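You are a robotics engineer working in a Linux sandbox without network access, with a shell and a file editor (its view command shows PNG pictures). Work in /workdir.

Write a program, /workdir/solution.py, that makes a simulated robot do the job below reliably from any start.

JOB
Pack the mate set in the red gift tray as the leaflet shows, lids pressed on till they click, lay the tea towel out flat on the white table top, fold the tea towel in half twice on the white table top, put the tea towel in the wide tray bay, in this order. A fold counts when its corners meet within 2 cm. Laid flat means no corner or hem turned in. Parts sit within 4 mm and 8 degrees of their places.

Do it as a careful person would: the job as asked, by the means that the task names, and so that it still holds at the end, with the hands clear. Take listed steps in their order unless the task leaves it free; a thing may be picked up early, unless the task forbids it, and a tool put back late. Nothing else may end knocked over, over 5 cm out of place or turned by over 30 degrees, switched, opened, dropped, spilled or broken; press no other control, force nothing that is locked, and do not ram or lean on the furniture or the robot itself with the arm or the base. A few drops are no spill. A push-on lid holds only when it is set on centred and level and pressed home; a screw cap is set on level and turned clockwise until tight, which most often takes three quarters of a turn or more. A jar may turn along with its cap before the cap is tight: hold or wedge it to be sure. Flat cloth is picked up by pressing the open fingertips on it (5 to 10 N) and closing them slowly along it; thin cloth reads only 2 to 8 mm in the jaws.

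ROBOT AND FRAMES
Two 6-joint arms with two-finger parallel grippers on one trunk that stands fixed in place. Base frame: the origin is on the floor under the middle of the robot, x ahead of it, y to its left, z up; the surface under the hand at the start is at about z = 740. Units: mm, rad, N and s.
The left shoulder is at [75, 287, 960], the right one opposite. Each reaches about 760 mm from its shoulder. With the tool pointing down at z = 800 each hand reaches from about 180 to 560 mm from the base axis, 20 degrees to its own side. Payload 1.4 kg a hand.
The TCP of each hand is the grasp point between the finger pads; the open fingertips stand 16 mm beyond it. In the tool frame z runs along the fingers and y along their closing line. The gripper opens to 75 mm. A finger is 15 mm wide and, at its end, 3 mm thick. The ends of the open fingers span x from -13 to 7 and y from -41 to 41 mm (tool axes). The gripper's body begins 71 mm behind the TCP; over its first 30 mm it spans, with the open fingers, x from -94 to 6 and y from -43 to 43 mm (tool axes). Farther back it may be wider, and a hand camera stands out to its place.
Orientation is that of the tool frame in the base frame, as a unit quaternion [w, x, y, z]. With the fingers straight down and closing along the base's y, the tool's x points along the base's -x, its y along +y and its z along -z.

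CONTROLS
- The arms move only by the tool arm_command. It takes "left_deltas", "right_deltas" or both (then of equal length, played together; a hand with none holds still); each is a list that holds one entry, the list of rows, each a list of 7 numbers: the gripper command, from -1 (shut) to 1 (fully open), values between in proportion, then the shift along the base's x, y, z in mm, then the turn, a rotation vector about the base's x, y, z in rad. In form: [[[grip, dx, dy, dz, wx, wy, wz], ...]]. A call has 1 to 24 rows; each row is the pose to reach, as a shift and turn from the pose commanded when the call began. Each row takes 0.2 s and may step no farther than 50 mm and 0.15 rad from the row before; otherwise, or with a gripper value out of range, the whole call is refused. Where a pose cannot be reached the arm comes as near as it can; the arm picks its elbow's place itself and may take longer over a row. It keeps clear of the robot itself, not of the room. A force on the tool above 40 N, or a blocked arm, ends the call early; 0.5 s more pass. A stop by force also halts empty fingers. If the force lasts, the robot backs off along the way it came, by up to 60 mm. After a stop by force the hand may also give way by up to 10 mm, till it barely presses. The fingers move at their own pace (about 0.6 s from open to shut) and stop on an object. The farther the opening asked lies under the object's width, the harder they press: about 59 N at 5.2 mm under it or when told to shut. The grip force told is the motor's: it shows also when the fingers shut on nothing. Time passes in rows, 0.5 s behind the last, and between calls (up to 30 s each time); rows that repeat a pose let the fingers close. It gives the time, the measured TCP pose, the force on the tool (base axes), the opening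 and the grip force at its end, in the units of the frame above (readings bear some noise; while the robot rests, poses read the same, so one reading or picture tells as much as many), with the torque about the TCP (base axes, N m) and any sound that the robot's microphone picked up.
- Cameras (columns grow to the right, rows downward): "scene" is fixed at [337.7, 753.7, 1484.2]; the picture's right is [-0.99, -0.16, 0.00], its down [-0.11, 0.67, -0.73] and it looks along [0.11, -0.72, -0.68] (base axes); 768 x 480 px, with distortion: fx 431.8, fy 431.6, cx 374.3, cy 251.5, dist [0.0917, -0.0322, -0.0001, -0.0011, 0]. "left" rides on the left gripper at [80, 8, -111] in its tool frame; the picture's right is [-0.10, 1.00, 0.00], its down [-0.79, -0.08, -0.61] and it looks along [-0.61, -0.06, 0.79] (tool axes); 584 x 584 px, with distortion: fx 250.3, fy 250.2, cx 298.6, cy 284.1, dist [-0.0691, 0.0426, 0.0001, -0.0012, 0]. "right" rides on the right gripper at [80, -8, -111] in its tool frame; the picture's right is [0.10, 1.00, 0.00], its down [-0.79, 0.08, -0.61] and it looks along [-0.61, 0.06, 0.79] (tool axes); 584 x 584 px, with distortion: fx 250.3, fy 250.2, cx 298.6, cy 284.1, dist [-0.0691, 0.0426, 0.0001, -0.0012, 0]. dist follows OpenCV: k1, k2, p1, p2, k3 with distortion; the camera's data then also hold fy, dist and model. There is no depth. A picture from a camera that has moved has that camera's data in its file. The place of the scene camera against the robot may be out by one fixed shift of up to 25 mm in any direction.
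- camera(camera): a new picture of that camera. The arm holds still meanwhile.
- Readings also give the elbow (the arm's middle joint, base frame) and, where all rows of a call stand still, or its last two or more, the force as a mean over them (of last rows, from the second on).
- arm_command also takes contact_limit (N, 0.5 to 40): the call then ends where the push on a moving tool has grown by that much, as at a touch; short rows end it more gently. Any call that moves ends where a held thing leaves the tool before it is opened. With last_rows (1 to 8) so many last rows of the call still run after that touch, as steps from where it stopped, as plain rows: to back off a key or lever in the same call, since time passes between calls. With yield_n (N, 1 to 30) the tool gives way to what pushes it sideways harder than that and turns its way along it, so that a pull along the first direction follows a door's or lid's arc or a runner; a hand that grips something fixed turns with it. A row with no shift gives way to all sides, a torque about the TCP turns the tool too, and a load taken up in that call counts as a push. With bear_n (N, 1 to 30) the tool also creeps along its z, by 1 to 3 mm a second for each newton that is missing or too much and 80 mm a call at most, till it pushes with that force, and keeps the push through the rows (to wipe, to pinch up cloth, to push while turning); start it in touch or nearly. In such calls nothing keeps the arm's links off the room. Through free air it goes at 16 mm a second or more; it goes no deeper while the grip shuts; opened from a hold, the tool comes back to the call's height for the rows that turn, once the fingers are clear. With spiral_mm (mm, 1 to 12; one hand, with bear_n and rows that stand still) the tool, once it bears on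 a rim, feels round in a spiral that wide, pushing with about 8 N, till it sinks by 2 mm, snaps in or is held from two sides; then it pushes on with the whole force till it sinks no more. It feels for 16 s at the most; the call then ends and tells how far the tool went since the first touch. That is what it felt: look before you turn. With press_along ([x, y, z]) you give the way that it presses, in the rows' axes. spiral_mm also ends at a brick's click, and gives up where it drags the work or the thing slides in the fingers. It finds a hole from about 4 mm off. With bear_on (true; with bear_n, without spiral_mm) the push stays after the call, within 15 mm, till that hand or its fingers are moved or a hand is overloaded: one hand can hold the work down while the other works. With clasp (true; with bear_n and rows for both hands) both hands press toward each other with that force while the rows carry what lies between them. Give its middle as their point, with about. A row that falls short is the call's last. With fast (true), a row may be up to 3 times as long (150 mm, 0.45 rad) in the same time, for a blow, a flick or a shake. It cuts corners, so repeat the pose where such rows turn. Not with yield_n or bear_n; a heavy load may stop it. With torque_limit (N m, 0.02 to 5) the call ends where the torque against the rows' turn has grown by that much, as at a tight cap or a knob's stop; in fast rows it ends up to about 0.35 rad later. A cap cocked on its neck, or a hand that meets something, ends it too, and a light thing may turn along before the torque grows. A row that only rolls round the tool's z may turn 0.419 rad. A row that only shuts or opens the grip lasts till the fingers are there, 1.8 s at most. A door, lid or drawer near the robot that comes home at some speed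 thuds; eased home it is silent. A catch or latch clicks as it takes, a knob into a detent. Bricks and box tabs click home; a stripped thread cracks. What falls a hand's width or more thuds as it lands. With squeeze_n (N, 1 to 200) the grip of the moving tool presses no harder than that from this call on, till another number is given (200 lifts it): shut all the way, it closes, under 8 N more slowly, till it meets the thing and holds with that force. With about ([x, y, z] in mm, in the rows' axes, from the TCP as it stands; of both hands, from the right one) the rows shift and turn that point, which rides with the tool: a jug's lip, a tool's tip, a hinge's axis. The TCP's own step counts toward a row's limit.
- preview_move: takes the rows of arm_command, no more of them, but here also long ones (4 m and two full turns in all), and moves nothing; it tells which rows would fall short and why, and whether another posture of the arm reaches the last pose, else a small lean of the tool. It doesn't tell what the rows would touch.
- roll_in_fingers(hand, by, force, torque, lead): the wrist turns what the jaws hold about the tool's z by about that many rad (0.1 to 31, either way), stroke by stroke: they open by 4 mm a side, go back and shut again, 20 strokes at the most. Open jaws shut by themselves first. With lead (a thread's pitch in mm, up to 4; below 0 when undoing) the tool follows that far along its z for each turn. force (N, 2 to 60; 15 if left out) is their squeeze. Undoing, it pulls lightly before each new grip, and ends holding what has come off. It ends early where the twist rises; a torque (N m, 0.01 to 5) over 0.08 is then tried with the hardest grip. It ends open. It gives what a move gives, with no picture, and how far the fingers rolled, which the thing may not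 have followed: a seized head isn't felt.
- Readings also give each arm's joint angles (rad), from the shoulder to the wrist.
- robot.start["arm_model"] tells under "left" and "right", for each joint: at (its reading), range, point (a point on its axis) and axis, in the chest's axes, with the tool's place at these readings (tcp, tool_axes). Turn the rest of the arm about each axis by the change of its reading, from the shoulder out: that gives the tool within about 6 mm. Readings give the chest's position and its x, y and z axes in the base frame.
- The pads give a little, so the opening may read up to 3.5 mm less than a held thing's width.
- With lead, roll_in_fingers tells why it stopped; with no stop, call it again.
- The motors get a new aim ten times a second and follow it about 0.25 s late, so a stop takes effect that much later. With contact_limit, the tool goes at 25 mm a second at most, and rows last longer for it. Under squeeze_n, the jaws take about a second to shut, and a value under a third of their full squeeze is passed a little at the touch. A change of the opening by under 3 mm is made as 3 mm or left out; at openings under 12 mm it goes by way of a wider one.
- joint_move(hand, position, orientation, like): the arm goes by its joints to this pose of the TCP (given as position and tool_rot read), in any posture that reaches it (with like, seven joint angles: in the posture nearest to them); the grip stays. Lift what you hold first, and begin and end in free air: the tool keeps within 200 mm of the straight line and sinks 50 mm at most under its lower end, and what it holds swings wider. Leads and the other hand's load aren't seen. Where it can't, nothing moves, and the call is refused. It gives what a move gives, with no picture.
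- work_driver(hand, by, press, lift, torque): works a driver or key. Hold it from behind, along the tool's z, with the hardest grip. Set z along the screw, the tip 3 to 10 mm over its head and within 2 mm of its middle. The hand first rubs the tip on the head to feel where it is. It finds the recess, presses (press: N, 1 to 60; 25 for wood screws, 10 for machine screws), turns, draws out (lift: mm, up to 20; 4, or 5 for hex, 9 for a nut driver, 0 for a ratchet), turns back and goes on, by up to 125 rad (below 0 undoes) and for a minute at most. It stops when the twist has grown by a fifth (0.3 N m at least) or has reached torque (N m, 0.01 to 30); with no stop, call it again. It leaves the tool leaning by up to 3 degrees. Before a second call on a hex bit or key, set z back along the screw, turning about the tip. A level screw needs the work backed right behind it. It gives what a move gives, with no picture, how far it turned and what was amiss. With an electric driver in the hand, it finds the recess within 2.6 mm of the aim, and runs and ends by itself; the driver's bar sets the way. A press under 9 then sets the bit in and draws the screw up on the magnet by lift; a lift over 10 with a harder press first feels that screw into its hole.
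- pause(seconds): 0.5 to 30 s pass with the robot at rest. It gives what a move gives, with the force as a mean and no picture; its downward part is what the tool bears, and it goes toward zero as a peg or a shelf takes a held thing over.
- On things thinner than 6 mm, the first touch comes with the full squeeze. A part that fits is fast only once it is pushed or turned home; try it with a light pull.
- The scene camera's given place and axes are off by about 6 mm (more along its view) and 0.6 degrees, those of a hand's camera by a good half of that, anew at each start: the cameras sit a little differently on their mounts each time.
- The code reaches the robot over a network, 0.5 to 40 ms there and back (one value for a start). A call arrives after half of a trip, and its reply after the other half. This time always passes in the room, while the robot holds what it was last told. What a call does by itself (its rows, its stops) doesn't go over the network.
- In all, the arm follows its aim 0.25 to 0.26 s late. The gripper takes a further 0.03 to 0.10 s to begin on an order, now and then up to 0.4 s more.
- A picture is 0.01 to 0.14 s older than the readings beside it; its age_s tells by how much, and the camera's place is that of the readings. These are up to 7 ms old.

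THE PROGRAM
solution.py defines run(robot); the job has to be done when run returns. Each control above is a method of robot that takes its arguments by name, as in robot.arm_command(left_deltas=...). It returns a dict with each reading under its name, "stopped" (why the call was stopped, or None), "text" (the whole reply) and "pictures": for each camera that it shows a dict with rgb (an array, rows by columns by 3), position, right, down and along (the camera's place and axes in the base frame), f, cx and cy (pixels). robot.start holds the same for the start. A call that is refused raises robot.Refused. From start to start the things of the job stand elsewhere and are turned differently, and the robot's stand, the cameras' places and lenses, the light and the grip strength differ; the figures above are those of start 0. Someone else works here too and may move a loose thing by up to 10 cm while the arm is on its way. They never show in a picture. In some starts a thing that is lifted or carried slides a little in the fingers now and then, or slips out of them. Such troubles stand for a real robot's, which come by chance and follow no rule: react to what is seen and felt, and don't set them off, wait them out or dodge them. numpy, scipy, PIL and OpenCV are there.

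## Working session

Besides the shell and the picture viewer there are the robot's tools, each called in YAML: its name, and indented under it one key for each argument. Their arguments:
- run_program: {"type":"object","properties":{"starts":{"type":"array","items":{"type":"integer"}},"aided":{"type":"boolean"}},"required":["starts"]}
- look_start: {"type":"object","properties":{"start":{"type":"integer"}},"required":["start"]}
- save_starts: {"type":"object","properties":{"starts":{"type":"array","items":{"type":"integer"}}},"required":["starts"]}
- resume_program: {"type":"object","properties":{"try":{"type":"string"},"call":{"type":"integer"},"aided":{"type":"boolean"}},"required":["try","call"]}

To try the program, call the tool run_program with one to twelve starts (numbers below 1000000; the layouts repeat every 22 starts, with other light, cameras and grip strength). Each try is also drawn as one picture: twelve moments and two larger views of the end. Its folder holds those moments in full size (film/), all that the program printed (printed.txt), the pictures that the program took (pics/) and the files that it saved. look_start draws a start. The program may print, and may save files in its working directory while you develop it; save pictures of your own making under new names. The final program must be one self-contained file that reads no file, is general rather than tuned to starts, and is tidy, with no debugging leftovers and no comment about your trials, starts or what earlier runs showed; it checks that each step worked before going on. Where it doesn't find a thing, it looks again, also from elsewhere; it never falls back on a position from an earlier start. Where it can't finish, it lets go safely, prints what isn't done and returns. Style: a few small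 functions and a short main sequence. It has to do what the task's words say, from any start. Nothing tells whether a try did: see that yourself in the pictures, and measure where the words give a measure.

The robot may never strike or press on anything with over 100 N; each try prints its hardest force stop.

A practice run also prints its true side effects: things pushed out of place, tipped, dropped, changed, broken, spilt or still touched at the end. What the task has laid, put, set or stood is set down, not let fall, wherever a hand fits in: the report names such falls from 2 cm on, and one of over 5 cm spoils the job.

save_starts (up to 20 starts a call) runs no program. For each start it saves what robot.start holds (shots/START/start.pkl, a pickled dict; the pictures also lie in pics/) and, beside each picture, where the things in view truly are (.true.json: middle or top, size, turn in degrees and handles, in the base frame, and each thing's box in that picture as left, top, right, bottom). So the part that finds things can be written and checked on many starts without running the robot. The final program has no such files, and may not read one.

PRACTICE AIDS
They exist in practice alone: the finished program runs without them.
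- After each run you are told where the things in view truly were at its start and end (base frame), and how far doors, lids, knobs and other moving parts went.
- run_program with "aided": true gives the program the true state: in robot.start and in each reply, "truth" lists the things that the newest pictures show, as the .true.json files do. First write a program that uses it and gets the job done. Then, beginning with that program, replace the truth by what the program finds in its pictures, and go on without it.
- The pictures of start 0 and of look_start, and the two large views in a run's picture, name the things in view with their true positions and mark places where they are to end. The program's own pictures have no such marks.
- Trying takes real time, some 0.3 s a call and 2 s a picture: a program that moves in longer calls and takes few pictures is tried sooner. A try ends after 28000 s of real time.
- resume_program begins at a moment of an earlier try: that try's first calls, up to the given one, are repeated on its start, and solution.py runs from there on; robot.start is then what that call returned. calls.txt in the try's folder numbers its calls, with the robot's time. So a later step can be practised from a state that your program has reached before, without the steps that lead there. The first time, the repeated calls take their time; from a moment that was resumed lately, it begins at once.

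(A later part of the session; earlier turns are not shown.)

run_program:
  starts: [24,25,26,27,28,29,30,31,32,33,34,35]
  aided: true

```text
start 24: the program ran to its end; ended at 368 s after 205 calls; force stops 0; side effects: none; picture: runs/048_start24/film.png
truly, at the start (base frame, mm): green yerba tin middle [600.0, -245.0, 789.0], turned -90.0 degrees; pink sugar tin middle [617.0, -336.0, 789.0], turned -146.0 degrees; orange coffee tin middle [602.0, -134.0, 789.0], turned 124.0 degrees; wooden mate cup middle [633.0, -499.0, 785.0], turned -156.0 degrees; steel drinking straw middle [518.0, -459.0, 770.0], turned -90.0 degrees; green tin lid middle [518.0, -165.0, 754.0], turned -90.0 degrees; pink tin lid middle [518.0, -245.0, 754.0], turned -90.0 degrees; orange tin lid middle [518.0, -325.0, 754.0], turned -90.0 degrees; tea towel middle [377.0, 155.0, 764.0], its own corners [[360.0, 144.0, 741.0], [520.0, 132.0, 741.0], [421.0, 77.0, 741.0], [236.0, 141.0, 741.0]], 18% lying open; white table top top [520.0, -40.0, 740.0], turned -90.0 degrees; wide tray bay top [310.0, -251.0, 745.0], turned -90.0 degrees; red gift tray middle [310.0, -340.0, 757.0], turned -90.0 degrees; mate set board middle [560.0, -340.0, 758.0], turned -90.0 degrees
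truly, at the end (base frame, mm): green yerba tin middle [600.0, -245.0, 789.0], turned -90.0 degrees; pink sugar tin middle [617.0, -336.0, 789.0], turned -146.0 degrees; orange coffee tin middle [602.0, -134.0, 789.0], turned 124.0 degrees; wooden mate cup middle [633.0, -499.0, 785.0], turned -156.0 degrees; steel drinking straw middle [518.0, -459.0, 770.0], turned -90.0 degrees; green tin lid middle [518.0, -165.0, 754.0], turned -90.0 degrees; pink tin lid middle [518.0, -245.0, 754.0], turned -90.0 degrees; orange tin lid middle [518.0, -325.0, 754.0], turned -90.0 degrees; tea towel middle [296.0, 67.0, 745.0], its own corners [[185.0, 100.0, 752.0], [153.0, 49.0, 746.0], [145.0, 59.0, 741.0], [197.0, 74.0, 746.0]], 26% lying open; white table top top [520.0, -40.0, 740.0], turned -90.0 degrees; wide tray bay top [310.0, -251.0, 745.0], turned -90.0 degrees; red gift tray middle [310.0, -340.0, 757.0], turned -90.0 degrees; mate set board middle [560.0, -340.0, 758.0], turned -90.0 degrees
on.py", line 1256, in pinch_edge
    raise Trouble("the folded towel could not be gripped")
<run_path>.Trouble: the folded towel could not be gripped

start 25: the program ran to its end; ended at 218 s after 130 calls; force stops 0; side effects: none; picture: runs/048_start25/film.png
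truly, at the start (base frame, mm): green yerba tin middle [656.0, -364.0, 787.0], turned 65.0 degrees; pink sugar tin middle [577.0, -576.0, 789.0], turned 74.0 degrees; orange coffee tin middle [618.0, -161.0, 787.0], turned 132.0 degrees; wooden mate cup middle [600.0, -465.0, 785.0], turned -90.0 degrees; steel drinking straw middle [517.0, -510.0, 770.0], turned -90.0 degrees; green tin lid middle [518.0, -215.0, 754.0], turned -90.0 degrees; pink tin lid middle [518.0, -295.0, 754.0], turned -90.0 degrees; orange tin lid middle [518.0, -375.0, 754.0], turned -90.0 degrees; tea towel middle [360.0, 95.0, 769.0], its own corners [[335.0, 73.0, 741.0], [496.0, 90.0, 741.0], [413.0, 27.0, 782.0], [222.0, 47.0, 741.0]], 17% lying open; white table top top [520.0, -90.0, 740.0], turned -90.0 degrees; wide tray bay top [310.0, -301.0, 745.0], turned -90.0 degrees; red gift tray middle [310.0, -390.0, 757.0], turned -90.0 degrees; mate set board middle [560.0, -390.0, 758.0], turned -90.0 degrees
truly, at the end (base frame, mm): green yerba tin middle [656.0, -364.0, 787.0], turned 65.0 degrees; pink sugar tin middle [577.0, -576.0, 789.0], turned 74.0 degrees; orange coffee tin middle [618.0, -161.0, 787.0], turned 132.0 degrees; wooden mate cup middle [600.0, -465.0, 785.0], turned -90.0 degrees; steel drinking straw middle [517.0, -510.0, 770.0], turned -90.0 degrees; green tin lid middle [518.0, -215.0, 754.0], turned -90.0 degrees; pink tin lid middle [518.0, -295.0, 754.0], turned -90.0 degrees; orange tin lid middle [518.0, -375.0, 754.0], turned -90.0 degrees; tea towel middle [413.0, 183.0, 741.0], its own corners [[575.0, 390.0, 741.0], [558.0, -73.0, 743.0], [213.0, -30.0, 742.0], [282.0, 410.0, 741.0]], 97% lying open; white table top top [520.0, -90.0, 740.0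], turned -90.0 degrees; wide tray bay top [310.0, -301.0, 745.0], turned -90.0 degrees; red gift tray middle [310.0, -390.0, 757.0], turned -90.0 degrees; mate set board middle [560.0, -390.0, 758.0], turned -90.0 degrees
~~~~~~^^^
  File "solution.py", line 1092, in spread
    raise Trouble("the towel does not lie flat")
<run_path>.Trouble: the towel does not lie flat

start 26: the program ran to its end; ended at 225 s after 138 calls; force stops 0; side effects: none; picture: runs/048_start26/film.png
truly, at the start (base frame, mm): green yerba tin middle [592.0, -232.0, 789.0], turned -15.0 degrees; pink sugar tin middle [567.0, -465.0, 789.0], turned 86.0 degrees; orange coffee tin middle [628.0, -91.0, 789.0], turned 49.0 degrees; wooden mate cup middle [636.0, -323.0, 785.0], turned -68.0 degrees; steel drinking straw middle [515.0, -419.0, 770.0], turned -90.0 degrees; green tin lid middle [516.0, -125.0, 754.0], turned -90.0 degrees; pink tin lid middle [516.0, -205.0, 754.0], turned -90.0 degrees; orange tin lid middle [516.0, -285.0, 754.0], turned -90.0 degrees; tea towel middle [365.0, 202.0, 764.0], its own corners [[334.0, 200.0, 741.0], [498.0, 203.0, 741.0], [412.0, 131.0, 741.0], [206.0, 194.0, 741.0]], 19% lying open; white table top top [520.0, 10.0, 740.0], turned -90.0 degrees; wide tray bay top [310.0, -201.0, 745.0], turned -90.0 degrees; red gift tray middle [310.0, -290.0, 757.0], turned -90.0 degrees; mate set board middle [558.0, -300.0, 758.0], turned -90.0 degrees; mate set leaflet middle [697.0, 200.0, 873.0], turned -76.0 degrees
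truly, at the end (base frame, mm): green yerba tin middle [592.0, -232.0, 789.0], turned -15.0 degrees; pink sugar tin middle [567.0, -465.0, 789.0], turned 86.0 degrees; orange coffee tin middle [628.0, -91.0, 789.0], turned 49.0 degrees; wooden mate cup middle [636.0, -323.0, 785.0], turned -68.0 degrees; steel drinking straw middle [515.0, -419.0, 770.0], turned -90.0 degrees; green tin lid middle [516.0, -125.0, 754.0], turned -90.0 degrees; pink tin lid middle [516.0, -205.0, 754.0], turned -90.0 degrees; orange tin lid middle [516.0, -285.0, 754.0], turned -90.0 degrees; tea towel middle [474.0, 166.0, 746.0], its own corners [[576.0, 443.0, 741.0], [514.0, 55.0, 741.0], [432.0, 12.0, 743.0], [246.0, 314.0, 743.0]], 68% lying open; white table top top [520.0, 10.0, 740.0], turned -90.0 degrees; wide tray bay top [310.0, -201.0, 745.0], turned -90.0 degrees; red gift tray middle [310.0, -290.0, 757.0], turned -90.0 degrees; mate set board middle [558.0, -300.0, 758.0], turned -90.0 degrees
~~~~~~^^^
  File "solution.py", line 1092, in spread
    raise Trouble("the towel does not lie flat")
<run_path>.Trouble: the towel does not lie flat

start 27: the program ran to its end; ended at 278 s after 153 calls; force stops 0; side effects: none; picture: runs/048_start27/film.png
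truly, at the start (base frame, mm): green yerba tin middle [632.0, -253.0, 789.0], turned -157.0 degrees; pink sugar tin middle [595.0, -361.0, 789.0], turned -1.0 degrees; orange coffee tin middle [600.0, -169.0, 789.0], turned -90.0 degrees; wooden mate cup middle [570.0, -456.0, 785.0], turned -109.0 degrees; steel drinking straw middle [516.0, -464.0, 770.0], turned -90.0 degrees; green tin lid middle [518.0, -169.0, 754.0], turned -90.0 degrees; pink tin lid middle [517.0, -249.0, 754.0], turned -90.0 degrees; orange tin lid middle [517.0, -329.0, 754.0], turned -90.0 degrees; tea towel middle [332.0, 164.0, 763.0], its own corners [[307.0, 150.0, 741.0], [471.0, 162.0, 741.0], [387.0, 92.0, 770.0], [204.0, 137.0, 741.0]], 18% lying open; white table top top [520.0, -40.0, 740.0], turned -90.0 degrees; wide tray bay top [310.0, -251.0, 745.0], turned -90.0 degrees; red gift tray middle [310.0, -340.0, 757.0], turned -90.0 degrees; mate set board middle [559.0, -344.0, 758.0], turned -90.0 degrees
truly, at the end (base frame, mm): green yerba tin middle [632.0, -253.0, 789.0], turned -157.0 degrees; pink sugar tin middle [595.0, -361.0, 789.0], turned -1.0 degrees; orange coffee tin middle [600.0, -169.0, 789.0], turned -90.0 degrees; wooden mate cup middle [570.0, -456.0, 785.0], turned -109.0 degrees; steel drinking straw middle [516.0, -464.0, 770.0], turned -90.0 degrees; green tin lid middle [518.0, -169.0, 754.0], turned -90.0 degrees; pink tin lid middle [517.0, -249.0, 754.0], turned -90.0 degrees; orange tin lid middle [517.0, -329.0, 754.0], turned -90.0 degrees; tea towel middle [494.0, 99.0, 754.0], its own corners [[336.0, 43.0, 741.0], [466.0, 7.0, 741.0], [356.0, 188.0, 747.0], [596.0, 202.0, 741.0]], 32% lying open; white table top top [520.0, -40.0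, 740.0], turned -90.0 degrees; wide tray bay top [310.0, -251.0, 745.0], turned -90.0 degrees; red gift tray middle [310.0, -340.0, 757.0], turned -90.0 degrees; mate set board middle [559.0, -344.0, 758.0], turned -90.0 degrees
~~~~~~^^^
  File "solution.py", line 1092, in spread
    raise Trouble("the towel does not lie flat")
<run_path>.Trouble: the towel does not lie flat

start 28: the program ran to its end; ended at 322 s after 192 calls; force stops 0; side effects: none; picture: runs/048_start28/film.png
truly, at the start (base frame, mm): green yerba tin middle [600.0, -245.0, 789.0], turned -90.0 degrees; pink sugar tin middle [632.0, -364.0, 789.0], turned 147.0 degrees; orange coffee tin middle [600.0, -165.0, 789.0], turned -90.0 degrees; wooden mate cup middle [637.0, -480.0, 785.0], turned -118.0 degrees; steel drinking straw middle [517.0, -459.0, 770.0], turned -90.0 degrees; green tin lid middle [518.0, -165.0, 754.0], turned -90.0 degrees; pink tin lid middle [518.0, -245.0, 754.0], turned -90.0 degrees; orange tin lid middle [518.0, -325.0, 754.0], turned -90.0 degrees; tea towel middle [408.0, 182.0, 765.0], its own corners [[392.0, 166.0, 741.0], [545.0, 198.0, 741.0], [468.0, 118.0, 756.0], [273.0, 133.0, 741.0]], 18% lying open; white table top top [520.0, -40.0, 740.0], turned -90.0 degrees; wide tray bay top [310.0, -251.0, 745.0], turned -90.0 degrees; red gift tray middle [310.0, -340.0, 757.0], turned -90.0 degrees; mate set board middle [560.0, -340.0, 758.0], turned -90.0 degrees
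truly, at the end (base frame, mm): green yerba tin middle [600.0, -245.0, 789.0], turned -90.0 degrees; pink sugar tin middle [632.0, -364.0, 789.0], turned 147.0 degrees; orange coffee tin middle [600.0, -165.0, 789.0], turned -90.0 degrees; wooden mate cup middle [637.0, -480.0, 785.0], turned -118.0 degrees; steel drinking straw middle [517.0, -459.0, 770.0], turned -90.0 degrees; green tin lid middle [518.0, -165.0, 754.0], turned -90.0 degrees; pink tin lid middle [518.0, -245.0, 754.0], turned -90.0 degrees; orange tin lid middle [518.0, -325.0, 754.0], turned -90.0 degrees; tea towel middle [327.0, -238.0, 751.0], its own corners [[436.0, -165.0, 750.0], [454.0, -171.0, 751.0], [453.0, -146.0, 746.0], [432.0, -163.0, 753.0]], 26% lying open; white table top top [520.0, -40.0, 740.0], turned -90.0 degrees; wide tray bay top [310.0, -251.0, 745.0], turned -90.0 degrees; red gift tray middle [310.0, -340.0, 757.0], turned -90.0 degrees; mate set board middle [560.0, -340.0, 758.0], turned -90.0 degrees

start 29: the program ran to its end; ended at 435 s after 252 calls; force stops 0; side effects: none; picture: runs/048_start29/film.png
truly, at the start (base frame, mm): green yerba tin middle [653.0, -193.0, 787.0], turned 25.0 degrees; pink sugar tin middle [600.0, -275.0, 789.0], turned -90.0 degrees; orange coffee tin middle [618.0, -63.0, 787.0], turned 147.0 degrees; wooden mate cup middle [575.0, -405.0, 785.0], turned 17.0 degrees; steel drinking straw middle [517.0, -410.0, 770.0], turned -90.0 degrees; green tin lid middle [518.0, -115.0, 754.0], turned -90.0 degrees; pink tin lid middle [518.0, -195.0, 754.0], turned -90.0 degrees; orange tin lid middle [518.0, -275.0, 754.0], turned -90.0 degrees; tea towel middle [388.0, 191.0, 763.0], its own corners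 [[368.0, 174.0, 741.0], [525.0, 175.0, 741.0], [434.0, 114.0, 749.0], [222.0, 211.0, 742.0]], 19% lying open; white table top top [520.0, 10.0, 740.0], turned -90.0 degrees; wide tray bay top [310.0, -201.0, 745.0], turned -90.0 degrees; red gift tray middle [310.0, -290.0, 757.0], turned -90.0 degrees; mate set board middle [560.0, -290.0, 758.0], turned -90.0 degrees
truly, at the end (base frame, mm): green yerba tin middle [653.0, -193.0, 787.0], turned 25.0 degrees; pink sugar tin middle [600.0, -275.0, 789.0], turned -90.0 degrees; orange coffee tin middle [618.0, -63.0, 787.0], turned 147.0 degrees; wooden mate cup middle [575.0, -405.0, 785.0], turned 17.0 degrees; steel drinking straw middle [517.0, -410.0, 770.0], turned -90.0 degrees; green tin lid middle [518.0, -115.0, 754.0], turned -90.0 degrees; pink tin lid middle [518.0, -195.0, 754.0], turned -90.0 degrees; orange tin lid middle [518.0, -275.0, 754.0], turned -90.0 degrees; tea towel middle [318.0, -196.0, 752.0], its own corners [[442.0, -135.0, 749.0], [446.0, -115.0, 756.0], [438.0, -108.0, 746.0], [433.0, -166.0, 753.0]], 26% lying open; white table top top [520.0, 10.0, 740.0], turned -90.0 degrees; wide tray bay top [310.0, -201.0, 745.0], turned -90.0 degrees; red gift tray middle [310.0, -290.0, 757.0], turned -90.0 degrees; mate set board middle [560.0, -290.0, 758.0], turned -90.0 degrees

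start 30: the program ran to its end; ended at 327 s after 190 calls; force stops 0; side effects: none; picture: runs/048_start30/film.png
truly, at the start (base frame, mm): green yerba tin middle [600.0, -295.0, 789.0], turned -90.0 degrees; pink sugar tin middle [652.0, -375.0, 787.0], turned 88.0 degrees; orange coffee tin middle [633.0, -177.0, 789.0], turned 21.0 degrees; wooden mate cup middle [585.0, -514.0, 785.0], turned 179.0 degrees; steel drinking straw middle [517.0, -509.0, 770.0], turned -90.0 degrees; green tin lid middle [511.0, -178.0, 754.0], turned 0.0 degrees; pink tin lid middle [518.0, -295.0, 754.0], turned -90.0 degrees; orange tin lid middle [518.0, -375.0, 754.0], turned -90.0 degrees; tea towel middle [377.0, 111.0, 766.0], its own corners [[368.0, 85.0, 741.0], [513.0, 118.0, 741.0], [435.0, 43.0, 762.0], [239.0, 62.0, 741.0]], 17% lying open; white table top top [520.0, -90.0, 740.0], turned -90.0 degrees; wide tray bay top [310.0, -301.0, 745.0], turned -90.0 degrees; red gift tray middle [310.0, -390.0, 757.0], turned -90.0 degrees; mate set board middle [560.0, -390.0, 758.0], turned -90.0 degrees
truly, at the end (base frame, mm): green yerba tin middle [600.0, -295.0, 789.0], turned -90.0 degrees; pink sugar tin middle [652.0, -375.0, 787.0], turned 88.0 degrees; orange coffee tin middle [633.0, -177.0, 789.0], turned 21.0 degrees; wooden mate cup middle [585.0, -514.0, 785.0], turned 179.0 degrees; steel drinking straw middle [517.0, -510.0, 770.0], turned -90.0 degrees; green tin lid middle [511.0, -178.0, 754.0], turned 0.0 degrees; pink tin lid middle [518.0, -295.0, 754.0], turned -90.0 degrees; orange tin lid middle [518.0, -375.0, 754.0], turned -90.0 degrees; tea towel middle [287.0, 43.0, 744.0], its own corners [[163.0, 7.0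, 744.0], [155.0, -15.0, 742.0], [158.0, -19.0, 741.0], [162.0, 2.0, 745.0]], 26% lying open; white table top top [520.0, -90.0, 740.0], turned -90.0 degrees; wide tray bay top [310.0, -301.0, 745.0], turned -90.0 degrees; red gift tray middle [310.0, -390.0, 757.0], turned -90.0 degrees; mate set board middle [560.0, -390.0, 758.0], turned -90.0 degrees
on.py", line 1256, in pinch_edge
    raise Trouble("the folded towel could not be gripped")
<run_path>.Trouble: the folded towel could not be gripped

start 31: the program ran to its end; ended at 445 s after 246 calls; force stops 0; side effects: none; picture: runs/048_start31/film.png
truly, at the start (base frame, mm): green yerba tin middle [596.0, -503.0, 789.0], turned -16.0 degrees; pink sugar tin middle [600.0, -325.0, 789.0], turned -90.0 degrees; orange coffee tin middle [607.0, -113.0, 787.0], turned -124.0 degrees; wooden mate cup middle [627.0, -405.0, 785.0], turned -103.0 degrees; steel drinking straw middle [517.0, -460.0, 770.0], turned -90.0 degrees; green tin lid middle [518.0, -165.0, 754.0], turned -90.0 degrees; pink tin lid middle [613.0, -246.0, 754.0], turned 74.0 degrees; orange tin lid middle [518.0, -325.0, 754.0], turned -90.0 degrees; tea towel middle [350.0, 132.0, 766.0], its own corners [[326.0, 122.0, 741.0], [482.0, 113.0, 741.0], [385.0, 41.0, 741.0], [212.0, 101.0, 741.0]], 19% lying open; white table top top [520.0, -40.0, 740.0], turned -90.0 degrees; wide tray bay top [310.0, -251.0, 745.0], turned -90.0 degrees; red gift tray middle [310.0, -340.0, 757.0], turned -90.0 degrees; mate set board middle [560.0, -340.0, 758.0], turned -90.0 degrees
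truly, at the end (base frame, mm): green yerba tin middle [596.0, -503.0, 789.0], turned -16.0 degrees; pink sugar tin middle [600.0, -325.0, 789.0], turned -90.0 degrees; orange coffee tin middle [607.0, -113.0, 787.0], turned -123.0 degrees; wooden mate cup middle [627.0, -405.0, 785.0], turned -103.0 degrees; steel drinking straw middle [517.0, -460.0, 770.0], turned -90.0 degrees; green tin lid middle [518.0, -165.0, 754.0], turned -90.0 degrees; pink tin lid middle [613.0, -246.0, 754.0], turned 74.0 degrees; orange tin lid middle [518.0, -325.0, 754.0], turned -90.0 degrees; tea towel middle [304.0, 98.0, 744.0], its own corners [[161.0, 65.0, 746.0], [175.0, 58.0, 746.0], [178.0, 60.0, 754.0], [167.0, 59.0, 745.0]], 27% lying open; white table top top [520.0, -40.0, 740.0], turned -90.0 degrees; wide tray bay top [310.0, -251.0, 745.0], turned -90.0 degrees; red gift tray middle [310.0, -340.0, 757.0], turned -90.0 degrees; mate set board middle [560.0, -340.0, 758.0], turned -90.0 degrees
on.py", line 1256, in pinch_edge
    raise Trouble("the folded towel could not be gripped")
<run_path>.Trouble: the folded towel could not be gripped

start 32: the program ran to its end; ended at 319 s after 184 calls; force stops 0; side effects: none; picture: runs/048_start32/film.png
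truly, at the start (base frame, mm): green yerba tin middle [600.0, -295.0, 789.0], turned -90.0 degrees; pink sugar tin middle [632.0, -442.0, 789.0], turned 76.0 degrees; orange coffee tin middle [624.0, -193.0, 789.0], turned 11.0 degrees; wooden mate cup middle [653.0, -540.0, 783.0], turned -80.0 degrees; steel drinking straw middle [517.0, -509.0, 770.0], turned -90.0 degrees; green tin lid middle [518.0, -215.0, 754.0], turned -90.0 degrees; pink tin lid middle [518.0, -295.0, 754.0], turned -90.0 degrees; orange tin lid middle [518.0, -375.0, 754.0], turned -90.0 degrees; tea towel middle [400.0, 82.0, 764.0], its own corners [[393.0, 62.0, 741.0], [519.0, 151.0, 741.0], [489.0, 43.0, 741.0], [286.0, 1.0, 741.0]], 18% lying open; white table top top [520.0, -90.0, 740.0], turned -90.0 degrees; wide tray bay top [310.0, -301.0, 745.0], turned -90.0 degrees; red gift tray middle [310.0, -390.0, 757.0], turned -90.0 degrees; mate set board middle [560.0, -390.0, 758.0], turned -90.0 degrees; mate set leaflet middle [693.0, 92.0, 873.0], turned -104.0 degrees
truly, at the end (base frame, mm): green yerba tin middle [600.0, -295.0, 789.0], turned -90.0 degrees; pink sugar tin middle [632.0, -442.0, 789.0], turned 76.0 degrees; orange coffee tin middle [624.0, -193.0, 789.0], turned 11.0 degrees; wooden mate cup middle [653.0, -540.0, 783.0], turned -80.0 degrees; steel drinking straw middle [517.0, -509.0, 770.0], turned -90.0 degrees; green tin lid middle [518.0, -215.0, 754.0], turned -90.0 degrees; pink tin lid middle [518.0, -295.0, 754.0], turned -90.0 degrees; orange tin lid middle [518.0, -375.0, 754.0], turned -90.0 degrees; tea towel middle [287.0, 44.0, 744.0], its own corners [[178.0, 18.0, 744.0], [150.0, -7.0, 746.0], [152.0, -10.0, 741.0], [168.0, -4.0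, 757.0]], 26% lying open; white table top top [520.0, -90.0, 740.0], turned -90.0 degrees; wide tray bay top [310.0, -301.0, 745.0], turned -90.0 degrees; red gift tray middle [310.0, -390.0, 757.0], turned -90.0 degrees; mate set board middle [560.0, -390.0, 758.0], turned -90.0 degrees; mate set leaflet middle [693.0, 92.0, 873.0], turned -104.0 degrees
on.py", line 1256, in pinch_edge
    raise Trouble("the folded towel could not be gripped")
<run_path>.Trouble: the folded towel could not be gripped

start 33: the program ran to its end; ended at 306 s after 184 calls; force stops 0; side effects: none; picture: runs/048_start33/film.png
truly, at the start (base frame, mm): green yerba tin middle [595.0, -453.0, 789.0], turned -136.0 degrees; pink sugar tin middle [600.0, -275.0, 789.0], turned -90.0 degrees; orange coffee tin middle [618.0, -90.0, 789.0], turned 9.0 degrees; wooden mate cup middle [600.0, -365.0, 785.0], turned -90.0 degrees; steel drinking straw middle [518.0, -409.0, 770.0], turned -90.0 degrees; green tin lid middle [518.0, -115.0, 754.0], turned -90.0 degrees; pink tin lid middle [548.0, -199.0, 754.0], turned 1.0 degrees; orange tin lid middle [637.0, -188.0, 754.0], turned 23.0 degrees; tea towel middle [351.0, 199.0, 766.0], its own corners [[323.0, 185.0, 741.0], [486.0, 197.0, 741.0], [399.0, 122.0, 755.0], [180.0, 216.0, 741.0]], 19% lying open; white table top top [520.0, 10.0, 740.0], turned -90.0 degrees; wide tray bay top [310.0, -201.0, 745.0], turned -90.0 degrees; red gift tray middle [310.0, -290.0, 757.0], turned -90.0 degrees; mate set board middle [560.0, -290.0, 758.0], turned -90.0 degrees
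truly, at the end (base frame, mm): green yerba tin middle [595.0, -453.0, 789.0], turned -136.0 degrees; pink sugar tin middle [600.0, -275.0, 789.0], turned -90.0 degrees; orange coffee tin middle [618.0, -90.0, 789.0], turned 9.0 degrees; wooden mate cup middle [600.0, -365.0, 785.0], turned -90.0 degrees; steel drinking straw middle [518.0, -409.0, 770.0], turned -90.0 degrees; green tin lid middle [518.0, -115.0, 754.0], turned -90.0 degrees; pink tin lid middle [548.0, -199.0, 754.0], turned 1.0 degrees; orange tin lid middle [637.0, -188.0, 754.0], turned 23.0 degrees; tea towel middle [316.0, -191.0, 752.0], its own corners [[446.0, -156.0, 746.0], [429.0, -107.0, 750.0], [437.0, -110.0, 746.0], [430.0, -121.0, 751.0]], 26% lying open; white table top top [520.0, 10.0, 740.0], turned -90.0 degrees; wide tray bay top [310.0, -201.0, 745.0], turned -90.0 degrees; red gift tray middle [310.0, -290.0, 757.0], turned -90.0 degrees; mate set board middle [560.0, -290.0, 758.0], turned -90.0 degrees

start 34: the program ran to its end; ended at 331 s after 199 calls; force stops 0; side effects: none; picture: runs/048_start34/film.png
truly, at the start (base frame, mm): green yerba tin middle [600.0, -295.0, 789.0], turned -90.0 degrees; pink sugar tin middle [600.0, -375.0, 789.0], turned -90.0 degrees; orange coffee tin middle [600.0, -215.0, 789.0], turned -90.0 degrees; wooden mate cup middle [656.0, -498.0, 783.0], turned -96.0 degrees; steel drinking straw middle [518.0, -509.0, 770.0], turned -90.0 degrees; green tin lid middle [516.0, -168.0, 753.0], turned 18.0 degrees; pink tin lid middle [518.0, -295.0, 754.0], turned -90.0 degrees; orange tin lid middle [518.0, -375.0, 754.0], turned -90.0 degrees; tea towel middle [409.0, 132.0, 764.0], its own corners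 [[399.0, 112.0, 741.0], [532.0, 190.0, 741.0], [489.0, 76.0, 741.0], [299.0, 53.0, 741.0]], 18% lying open; white table top top [520.0, -90.0, 740.0], turned -90.0 degrees; wide tray bay top [310.0, -301.0, 745.0], turned -90.0 degrees; red gift tray middle [310.0, -390.0, 757.0], turned -90.0 degrees; mate set board middle [560.0, -390.0, 758.0], turned -90.0 degrees
truly, at the end (base frame, mm): green yerba tin middle [600.0, -295.0, 789.0], turned -90.0 degrees; pink sugar tin middle [600.0, -375.0, 789.0], turned -90.0 degrees; orange coffee tin middle [600.0, -215.0, 789.0], turned -90.0 degrees; wooden mate cup middle [656.0, -498.0, 783.0], turned -96.0 degrees; steel drinking straw middle [518.0, -509.0, 770.0], turned -90.0 degrees; green tin lid middle [516.0, -168.0, 753.0], turned 18.0 degrees; pink tin lid middle [518.0, -295.0, 754.0], turned -90.0 degrees; orange tin lid middle [518.0, -375.0, 754.0], turned -90.0 degrees; tea towel middle [322.0, -298.0, 750.0], its own corners [[424.0, -204.0, 749.0], [432.0, -203.0, 747.0], [432.0, -202.0, 746.0], [413.0, -203.0, 753.0]], 25% lying open; white table top top [520.0, -90.0, 740.0], turned -90.0 degrees; wide tray bay top [310.0, -301.0, 745.0], turned -90.0 degrees; red gift tray middle [310.0, -390.0, 757.0], turned -90.0 degrees; mate set board middle [560.0, -390.0, 758.0], turned -90.0 degrees

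start 35: the program ran to its end; ended at 402 s after 245 calls; force stops 0; side effects: none; picture: runs/048_start35/film.png
truly, at the start (base frame, mm): green yerba tin middle [600.0, -295.0, 789.0], turned -90.0 degrees; pink sugar tin middle [631.0, -385.0, 789.0], turned -131.0 degrees; orange coffee tin middle [600.0, -215.0, 789.0], turned -90.0 degrees; wooden mate cup middle [606.0, -536.0, 785.0], turned 92.0 degrees; steel drinking straw middle [518.0, -509.0, 770.0], turned -90.0 degrees; green tin lid middle [518.0, -215.0, 754.0], turned -90.0 degrees; pink tin lid middle [518.0, -295.0, 754.0], turned -90.0 degrees; orange tin lid middle [528.0, -364.0, 754.0], turned 89.0 degrees; tea towel middle [346.0, 151.0, 764.0], its own corners [[333.0, 128.0, 741.0], [477.0, 197.0, 741.0], [418.0, 103.0, 750.0], [231.0, 78.0, 741.0]], 18% lying open; white table top top [520.0, -90.0, 740.0], turned -90.0 degrees; wide tray bay top [310.0, -301.0, 745.0], turned -90.0 degrees; red gift tray middle [310.0, -390.0, 757.0], turned -90.0 degrees; mate set board middle [560.0, -390.0, 758.0], turned -90.0 degrees
truly, at the end (base frame, mm): green yerba tin middle [600.0, -295.0, 789.0], turned -90.0 degrees; pink sugar tin middle [631.0, -385.0, 789.0], turned -131.0 degrees; orange coffee tin middle [600.0, -215.0, 789.0], turned -90.0 degrees; wooden mate cup middle [606.0, -536.0, 785.0], turned 92.0 degrees; steel drinking straw middle [518.0, -509.0, 770.0], turned -90.0 degrees; green tin lid middle [518.0, -215.0, 754.0], turned -90.0 degrees; pink tin lid middle [518.0, -295.0, 754.0], turned -90.0 degrees; orange tin lid middle [528.0, -364.0, 754.0], turned 89.0 degrees; tea towel middle [319.0, -292.0, 750.0], its own corners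 [[422.0, -211.0, 751.0], [421.0, -208.0, 749.0], [427.0, -183.0, 760.0], [418.0, -212.0, 752.0]], 27% lying open; white table top top [520.0, -90.0, 740.0], turned -90.0 degrees; wide tray bay top [310.0, -301.0, 745.0], turned -90.0 degrees; red gift tray middle [310.0, -390.0, 757.0], turned -90.0 degrees; mate set board middle [560.0, -390.0, 758.0], turned -90.0 degrees
```

```bash
cd /workdir/runs; for r in 048_*; do echo "== $r"; grep "^RESULT\|^FLAT\|Error\|Trouble:" $r/log.txt | grep -v "RESULT end\|RESULT top\|RESULT low\|RESULT laid \|RESULT rim\|baylaid\|gripped" | sed 's/RESULT //; s/variant .*turn//' | uniq | cut -c1-110 | sed 's/^\(edge.*way [-0-9]*\).*/\1/'; done
```

```text
== 048_start24
': 'A', 'side': 'K', 'inset': 21}
FLAT 2 True
hems [457, 446] [454, 460]
fold1 done 03:[-7,-15,7] 12:[5,15,5] 32:[8,464,0] max 464 761.0
edge 707.0 way 152
edge 707.0 way 4
held 2.2 35 25
laid2 03:[-12,-23,4] 12:[6,12,5] 32:[-41,36,3] max 59
fold2 done 03:[-10,-19,7] 12:[6,12,5] 32:[-42,36,6] max 59 772.0
turned 03:[-13,18,5] 12:[8,-10,5] 32:[51,23,6] max 59 773.0
== 048_start25
': 'B', 'side': 'K', 'inset': 21}
<run_path>.Trouble: the towel does not lie flat
== 048_start26
': 'C', 'side': 'K', 'inset': 21}
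<run_path>.Trouble: the towel does not lie flat
== 048_start27
': 'A', 'side': 'N', 'inset': 21}
<run_path>.Trouble: the towel does not lie flat
== 048_start28
': 'B', 'side': 'N', 'inset': 21}
FLAT 1 False
hems [457, 426] [461, 445]
fold1 done 03:[-10,-1,3] 12:[-13,-1,4] 32:[-23,477,0] max 478 755.0
edge 704.0 way 116
edge 704.0 way 8
edge 704.0 way 4
held 2.2 35 16
laid2 03:[-5,-1,-2] 12:[-13,-1,4] 32:[-2,21,6] max 25
fold2 done 03:[-5,-2,-3] 12:[-13,-1,5] 32:[-2,22,6] max 26 766.0
turned 03:[3,-4,-2] 12:[1,-12,5] 32:[-22,-2,6] max 25 766.0
bay done 03:[4,-2,-3] 12:[1,-25,5] 32:[-21,-17,7] max 28 790.0
place [[126, 86, 5], [144, 80, 6], [143, 105, 1], [122, 88, 8]] [17.5 13.   6. ]
== 048_start29
': 'C', 'side': 'N', 'inset': 21}
FLAT 2 True
hems [478, 416] [468, 445]
fold1 done 03:[39,-11,0] 12:[2,-8,10] 32:[-26,476,0] max 485 759.0
edge 708.0 way 124
edge 708.0 way 4
held 2.3 35 34
laid2 03:[33,2,-22] 12:[2,-7,10] 32:[-24,7,27] max 40
fold2 done 03:[36,7,-6] 12:[2,-7,10] 32:[-26,3,8] max 37 775.0
turned 03:[-6,36,-5] 12:[7,3,10] 32:[-4,-25,7] max 37 774.0
bay done 03:[9,31,-4] 12:[8,-7,10] 32:[-5,-58,7] max 59 792.0
place [[135, 66, 4], [139, 86, 11], [131, 93, 1], [126, 35, 8]] [11.3  5.1  7. ]
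== 048_start30
': 'A', 'side': 'K', 'inset': 15}
FLAT 1 True
hems [458, 445] [463, 461]
fold1 done 03:[-2,-6,4] 12:[-3,-3,1] 32:[7,477,2] max 480 751.0
edge 706.0 way 116
edge 706.0 way 3
held 2.6 35 10
laid2 03:[-5,-3,-1] 12:[-4,-3,2] 32:[-21,3,4] max 26
fold2 done 03:[-6,-1,-2] 12:[-3,-3,1] 32:[-20,2,5] max 26 770.0
turned 03:[1,5,-1] 12:[-3,4,1] 32:[4,21,4] max 27 771.0
== 048_start31
': 'B', 'side': 'K', 'inset': 15}
FLAT 2 True
hems [464, 417] [449, 428]
fold1 done 03:[-2,-9,1] 12:[-11,-9,5] 32:[32,-474,4] max 484 760.0
edge 704.0 way 118
edge 704.0 way 5
edge 704.0 way 0
held 2.4 35 19
laid2 03:[-2,-8,2] 12:[0,-2,-9] 32:[3,-11,-10] max 21
fold2 done 03:[-2,-8,2] 12:[3,-2,-8] 32:[4,-12,-9] max 21 762.0
turned 03:[-6,6,1] 12:[-3,-2,-8] 32:[-11,-1,-9] max 19 761.0
== 048_start32
': 'C', 'side': 'K', 'inset': 15}
FLAT 1 True
hems [450, 446] [456, 470]
fold1 done 03:[8,-5,1] 12:[-3,-2,4] 32:[32,474,0] max 477 757.0
edge 703.0 way 131
edge 703.0 way 6
edge 703.0 way -1
held 2.4 35 13
laid2 03:[-24,5,-12] 12:[-3,-2,5] 32:[-8,17,15] max 39
fold2 done 03:[-25,5,-12] 12:[-3,-2,5] 32:[-7,17,15] max 39 765.0
turned 03:[10,22,-13] 12:[-2,3,5] 32:[16,6,16] max 38 766.0
== 048_start33
': 'A', 'side': 'N', 'inset': 15}
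FLAT 1 True
hems [444, 440] [445, 451]
fold1 done 03:[-7,9,2] 12:[5,11,3] 32:[7,479,0] max 488 759.0
edge 705.0 way 129
edge 705.0 way 4
held 2.5 35 31
laid2 03:[-18,-15,-3] 12:[5,11,3] 32:[-28,9,5] max 54
fold2 done 03:[-18,-16,-4] 12:[5,11,2] 32:[-27,9,4] max 53 769.0
turned 03:[14,-20,-4] 12:[-11,7,2] 32:[-10,-25,4] max 54 769.0
bay done 03:[16,-35,-5] 12:[-8,3,4] 32:[-7,-11,5] max 52 774.0
place [[137, 45, 1], [120, 94, 5], [128, 91, 1], [121, 80, 6]] [ 7.8 10.   7. ]
== 048_start34
': 'B', 'side': 'N', 'inset': 15}
FLAT 1 True
hems [451, 440] [451, 456]
fold1 done 03:[-7,-5,15] 12:[-1,-1,3] 32:[1,462,0] max 463 756.0
edge 704.0 way 147
edge 704.0 way 24
edge 704.0 way 3
held 2.4 35 7
laid2 03:[-3,-5,-7] 12:[0,-1,4] 32:[-3,10,14] max 17
fold2 done 03:[-3,-4,-5] 12:[0,-1,2] 32:[1,11,8] max 14 757.0
turned 03:[5,-3,-5] 12:[1,0,2] 32:[-11,1,8] max 14 757.0
bay done 03:[11,-1,-4] 12:[0,-1,1] 32:[-19,-1,7] max 20 772.0
place [[113, 97, 4], [121, 98, 2], [121, 99, 1], [102, 98, 8]] [11.8  3.   5. ]
== 048_start35
': 'C', 'side': 'N', 'inset': 15}
FLAT 2 True
hems [442, 430] [445, 446]
fold1 done 03:[-2,-1,2] 12:[0,0,3] 32:[8,477,0] max 477 750.0
edge 702.0 way 110
edge 702.0 way 6
edge 702.0 way 5
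edge 702.0 way 1
held 2.6 35 4
laid2 03:[-1,-3,-1] 12:[-1,0,4] 32:[-1,4,16] max 17
fold2 done 03:[-1,-2,-2] 12:[0,0,2] 32:[0,3,6] max 7 756.0
turned 03:[2,0,-2] 12:[0,0,2] 32:[-3,-1,6] max 7 757.0
bay done 03:[4,1,-1] 12:[-6,-25,-11] 32:[-9,-29,-8] max 31 774.0
place [[112, 90, 6], [111, 93, 4], [117, 118, 15], [108, 89, 7]] [9.1 9.  5. ]
```

```bash
cd /workdir; ls; ls src dev; wc -l src/*.py; cat build.py
```

```text
build.py
dev
pics
runs
shots
solution.py
src
start0
v
dev:
c1.py
ch1.py
ch2.py
ch3.py
ch4.py
ch5.py
chain.py
crop.py
cz.py
dry.py
dry2.py
dry3.py
dry4.py
dry5.py
dry6.py
dry7.py
e1.py
e2.py
e3.py
ears.py
ed.py
fake.py
fing.py
fit1.py
fit2.pkl
fit2.py
fit3.py
g1.py
g2.py
g3.py
h2.py
h3.py
heap.py
k1.pkl
k1.py
k2.py
k3.py
kin.py
l1.py
l2.py
last.sh
lean.pkl
lg.sh
lib0.py
ln.py
m1.py
m2.py
m3.py
mont.py
off.py
p1.py
r1.py
r2.py
r3.py
reach6.py
s1.py
s2.py
s3.py
sc.py
show.py
state.py
sum.py
sum2.py
t1.py
t2.py
top.py
vis.py
w1.py
w2.py
w3.py
w4.py
z.py
zc.py
zk.py
zs.py
zz.py

src:
core.py
debug.py
exp.py
fold.py
fold_v2.py
fold_v3.py
fold_v4.py
fold_v5.py
fold_v6.py
hands.py
hands_old.py
hands_v2.py
hands_v3.py
hands_v4.py
hands_v5.py
hands_v6.py
pack.py
parts.py
prim.py
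state.py
towel.py
towel_v2.py
tray.py
vision.py
x1.py
x10.py
x11.py
x12.py
x13.py
x14.py
x15.py
x16.py
x17.py
x18.py
x19.py
x2.py
x20.py
x21.py
x22.py
x23.py
x24.py
x25.py
x26.py
x27.py
x28.py
x3.py
x4.py
x5.py
x6.py
x7.py
x8.py
x9.py
   288 src/core.py
    56 src/debug.py
    29 src/exp.py
   189 src/fold.py
    74 src/fold_v2.py
   145 src/fold_v3.py
   153 src/fold_v4.py
   152 src/fold_v5.py
   124 src/fold_v6.py
   386 src/hands.py
   210 src/hands_old.py
   309 src/hands_v2.py
   380 src/hands_v3.py
   378 src/hands_v4.py
   370 src/hands_v5.py
   386 src/hands_v6.py
   318 src/pack.py
   130 src/parts.py
    47 src/prim.py
    16 src/state.py
   153 src/towel.py
    89 src/towel_v2.py
   127 src/tray.py
   138 src/vision.py
    52 src/x1.py
    67 src/x10.py
    45 src/x11.py
    24 src/x12.py
    39 src/x13.py
    23 src/x14.py
    28 src/x15.py
     6 src/x16.py
     8 src/x17.py
     6 src/x18.py
     4 src/x19.py
    70 src/x2.py
     4 src/x20.py
     8 src/x21.py
    27 src/x22.py
    35 src/x23.py
    24 src/x24.py
    27 src/x25.py
    37 src/x26.py
     6 src/x27.py
     5 src/x28.py
    18 src/x3.py
    14 src/x4.py
    67 src/x5.py
    65 src/x6.py
    43 src/x7.py
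    46 src/x8.py
    29 src/x9.py
  5474 total
import sys
parts=sys.argv[1:]
src=''.join(open(f'src/{p}.py').read() for p in parts)
compile(src,'solution.py','exec')
open('solution.py','w').write(src)
```

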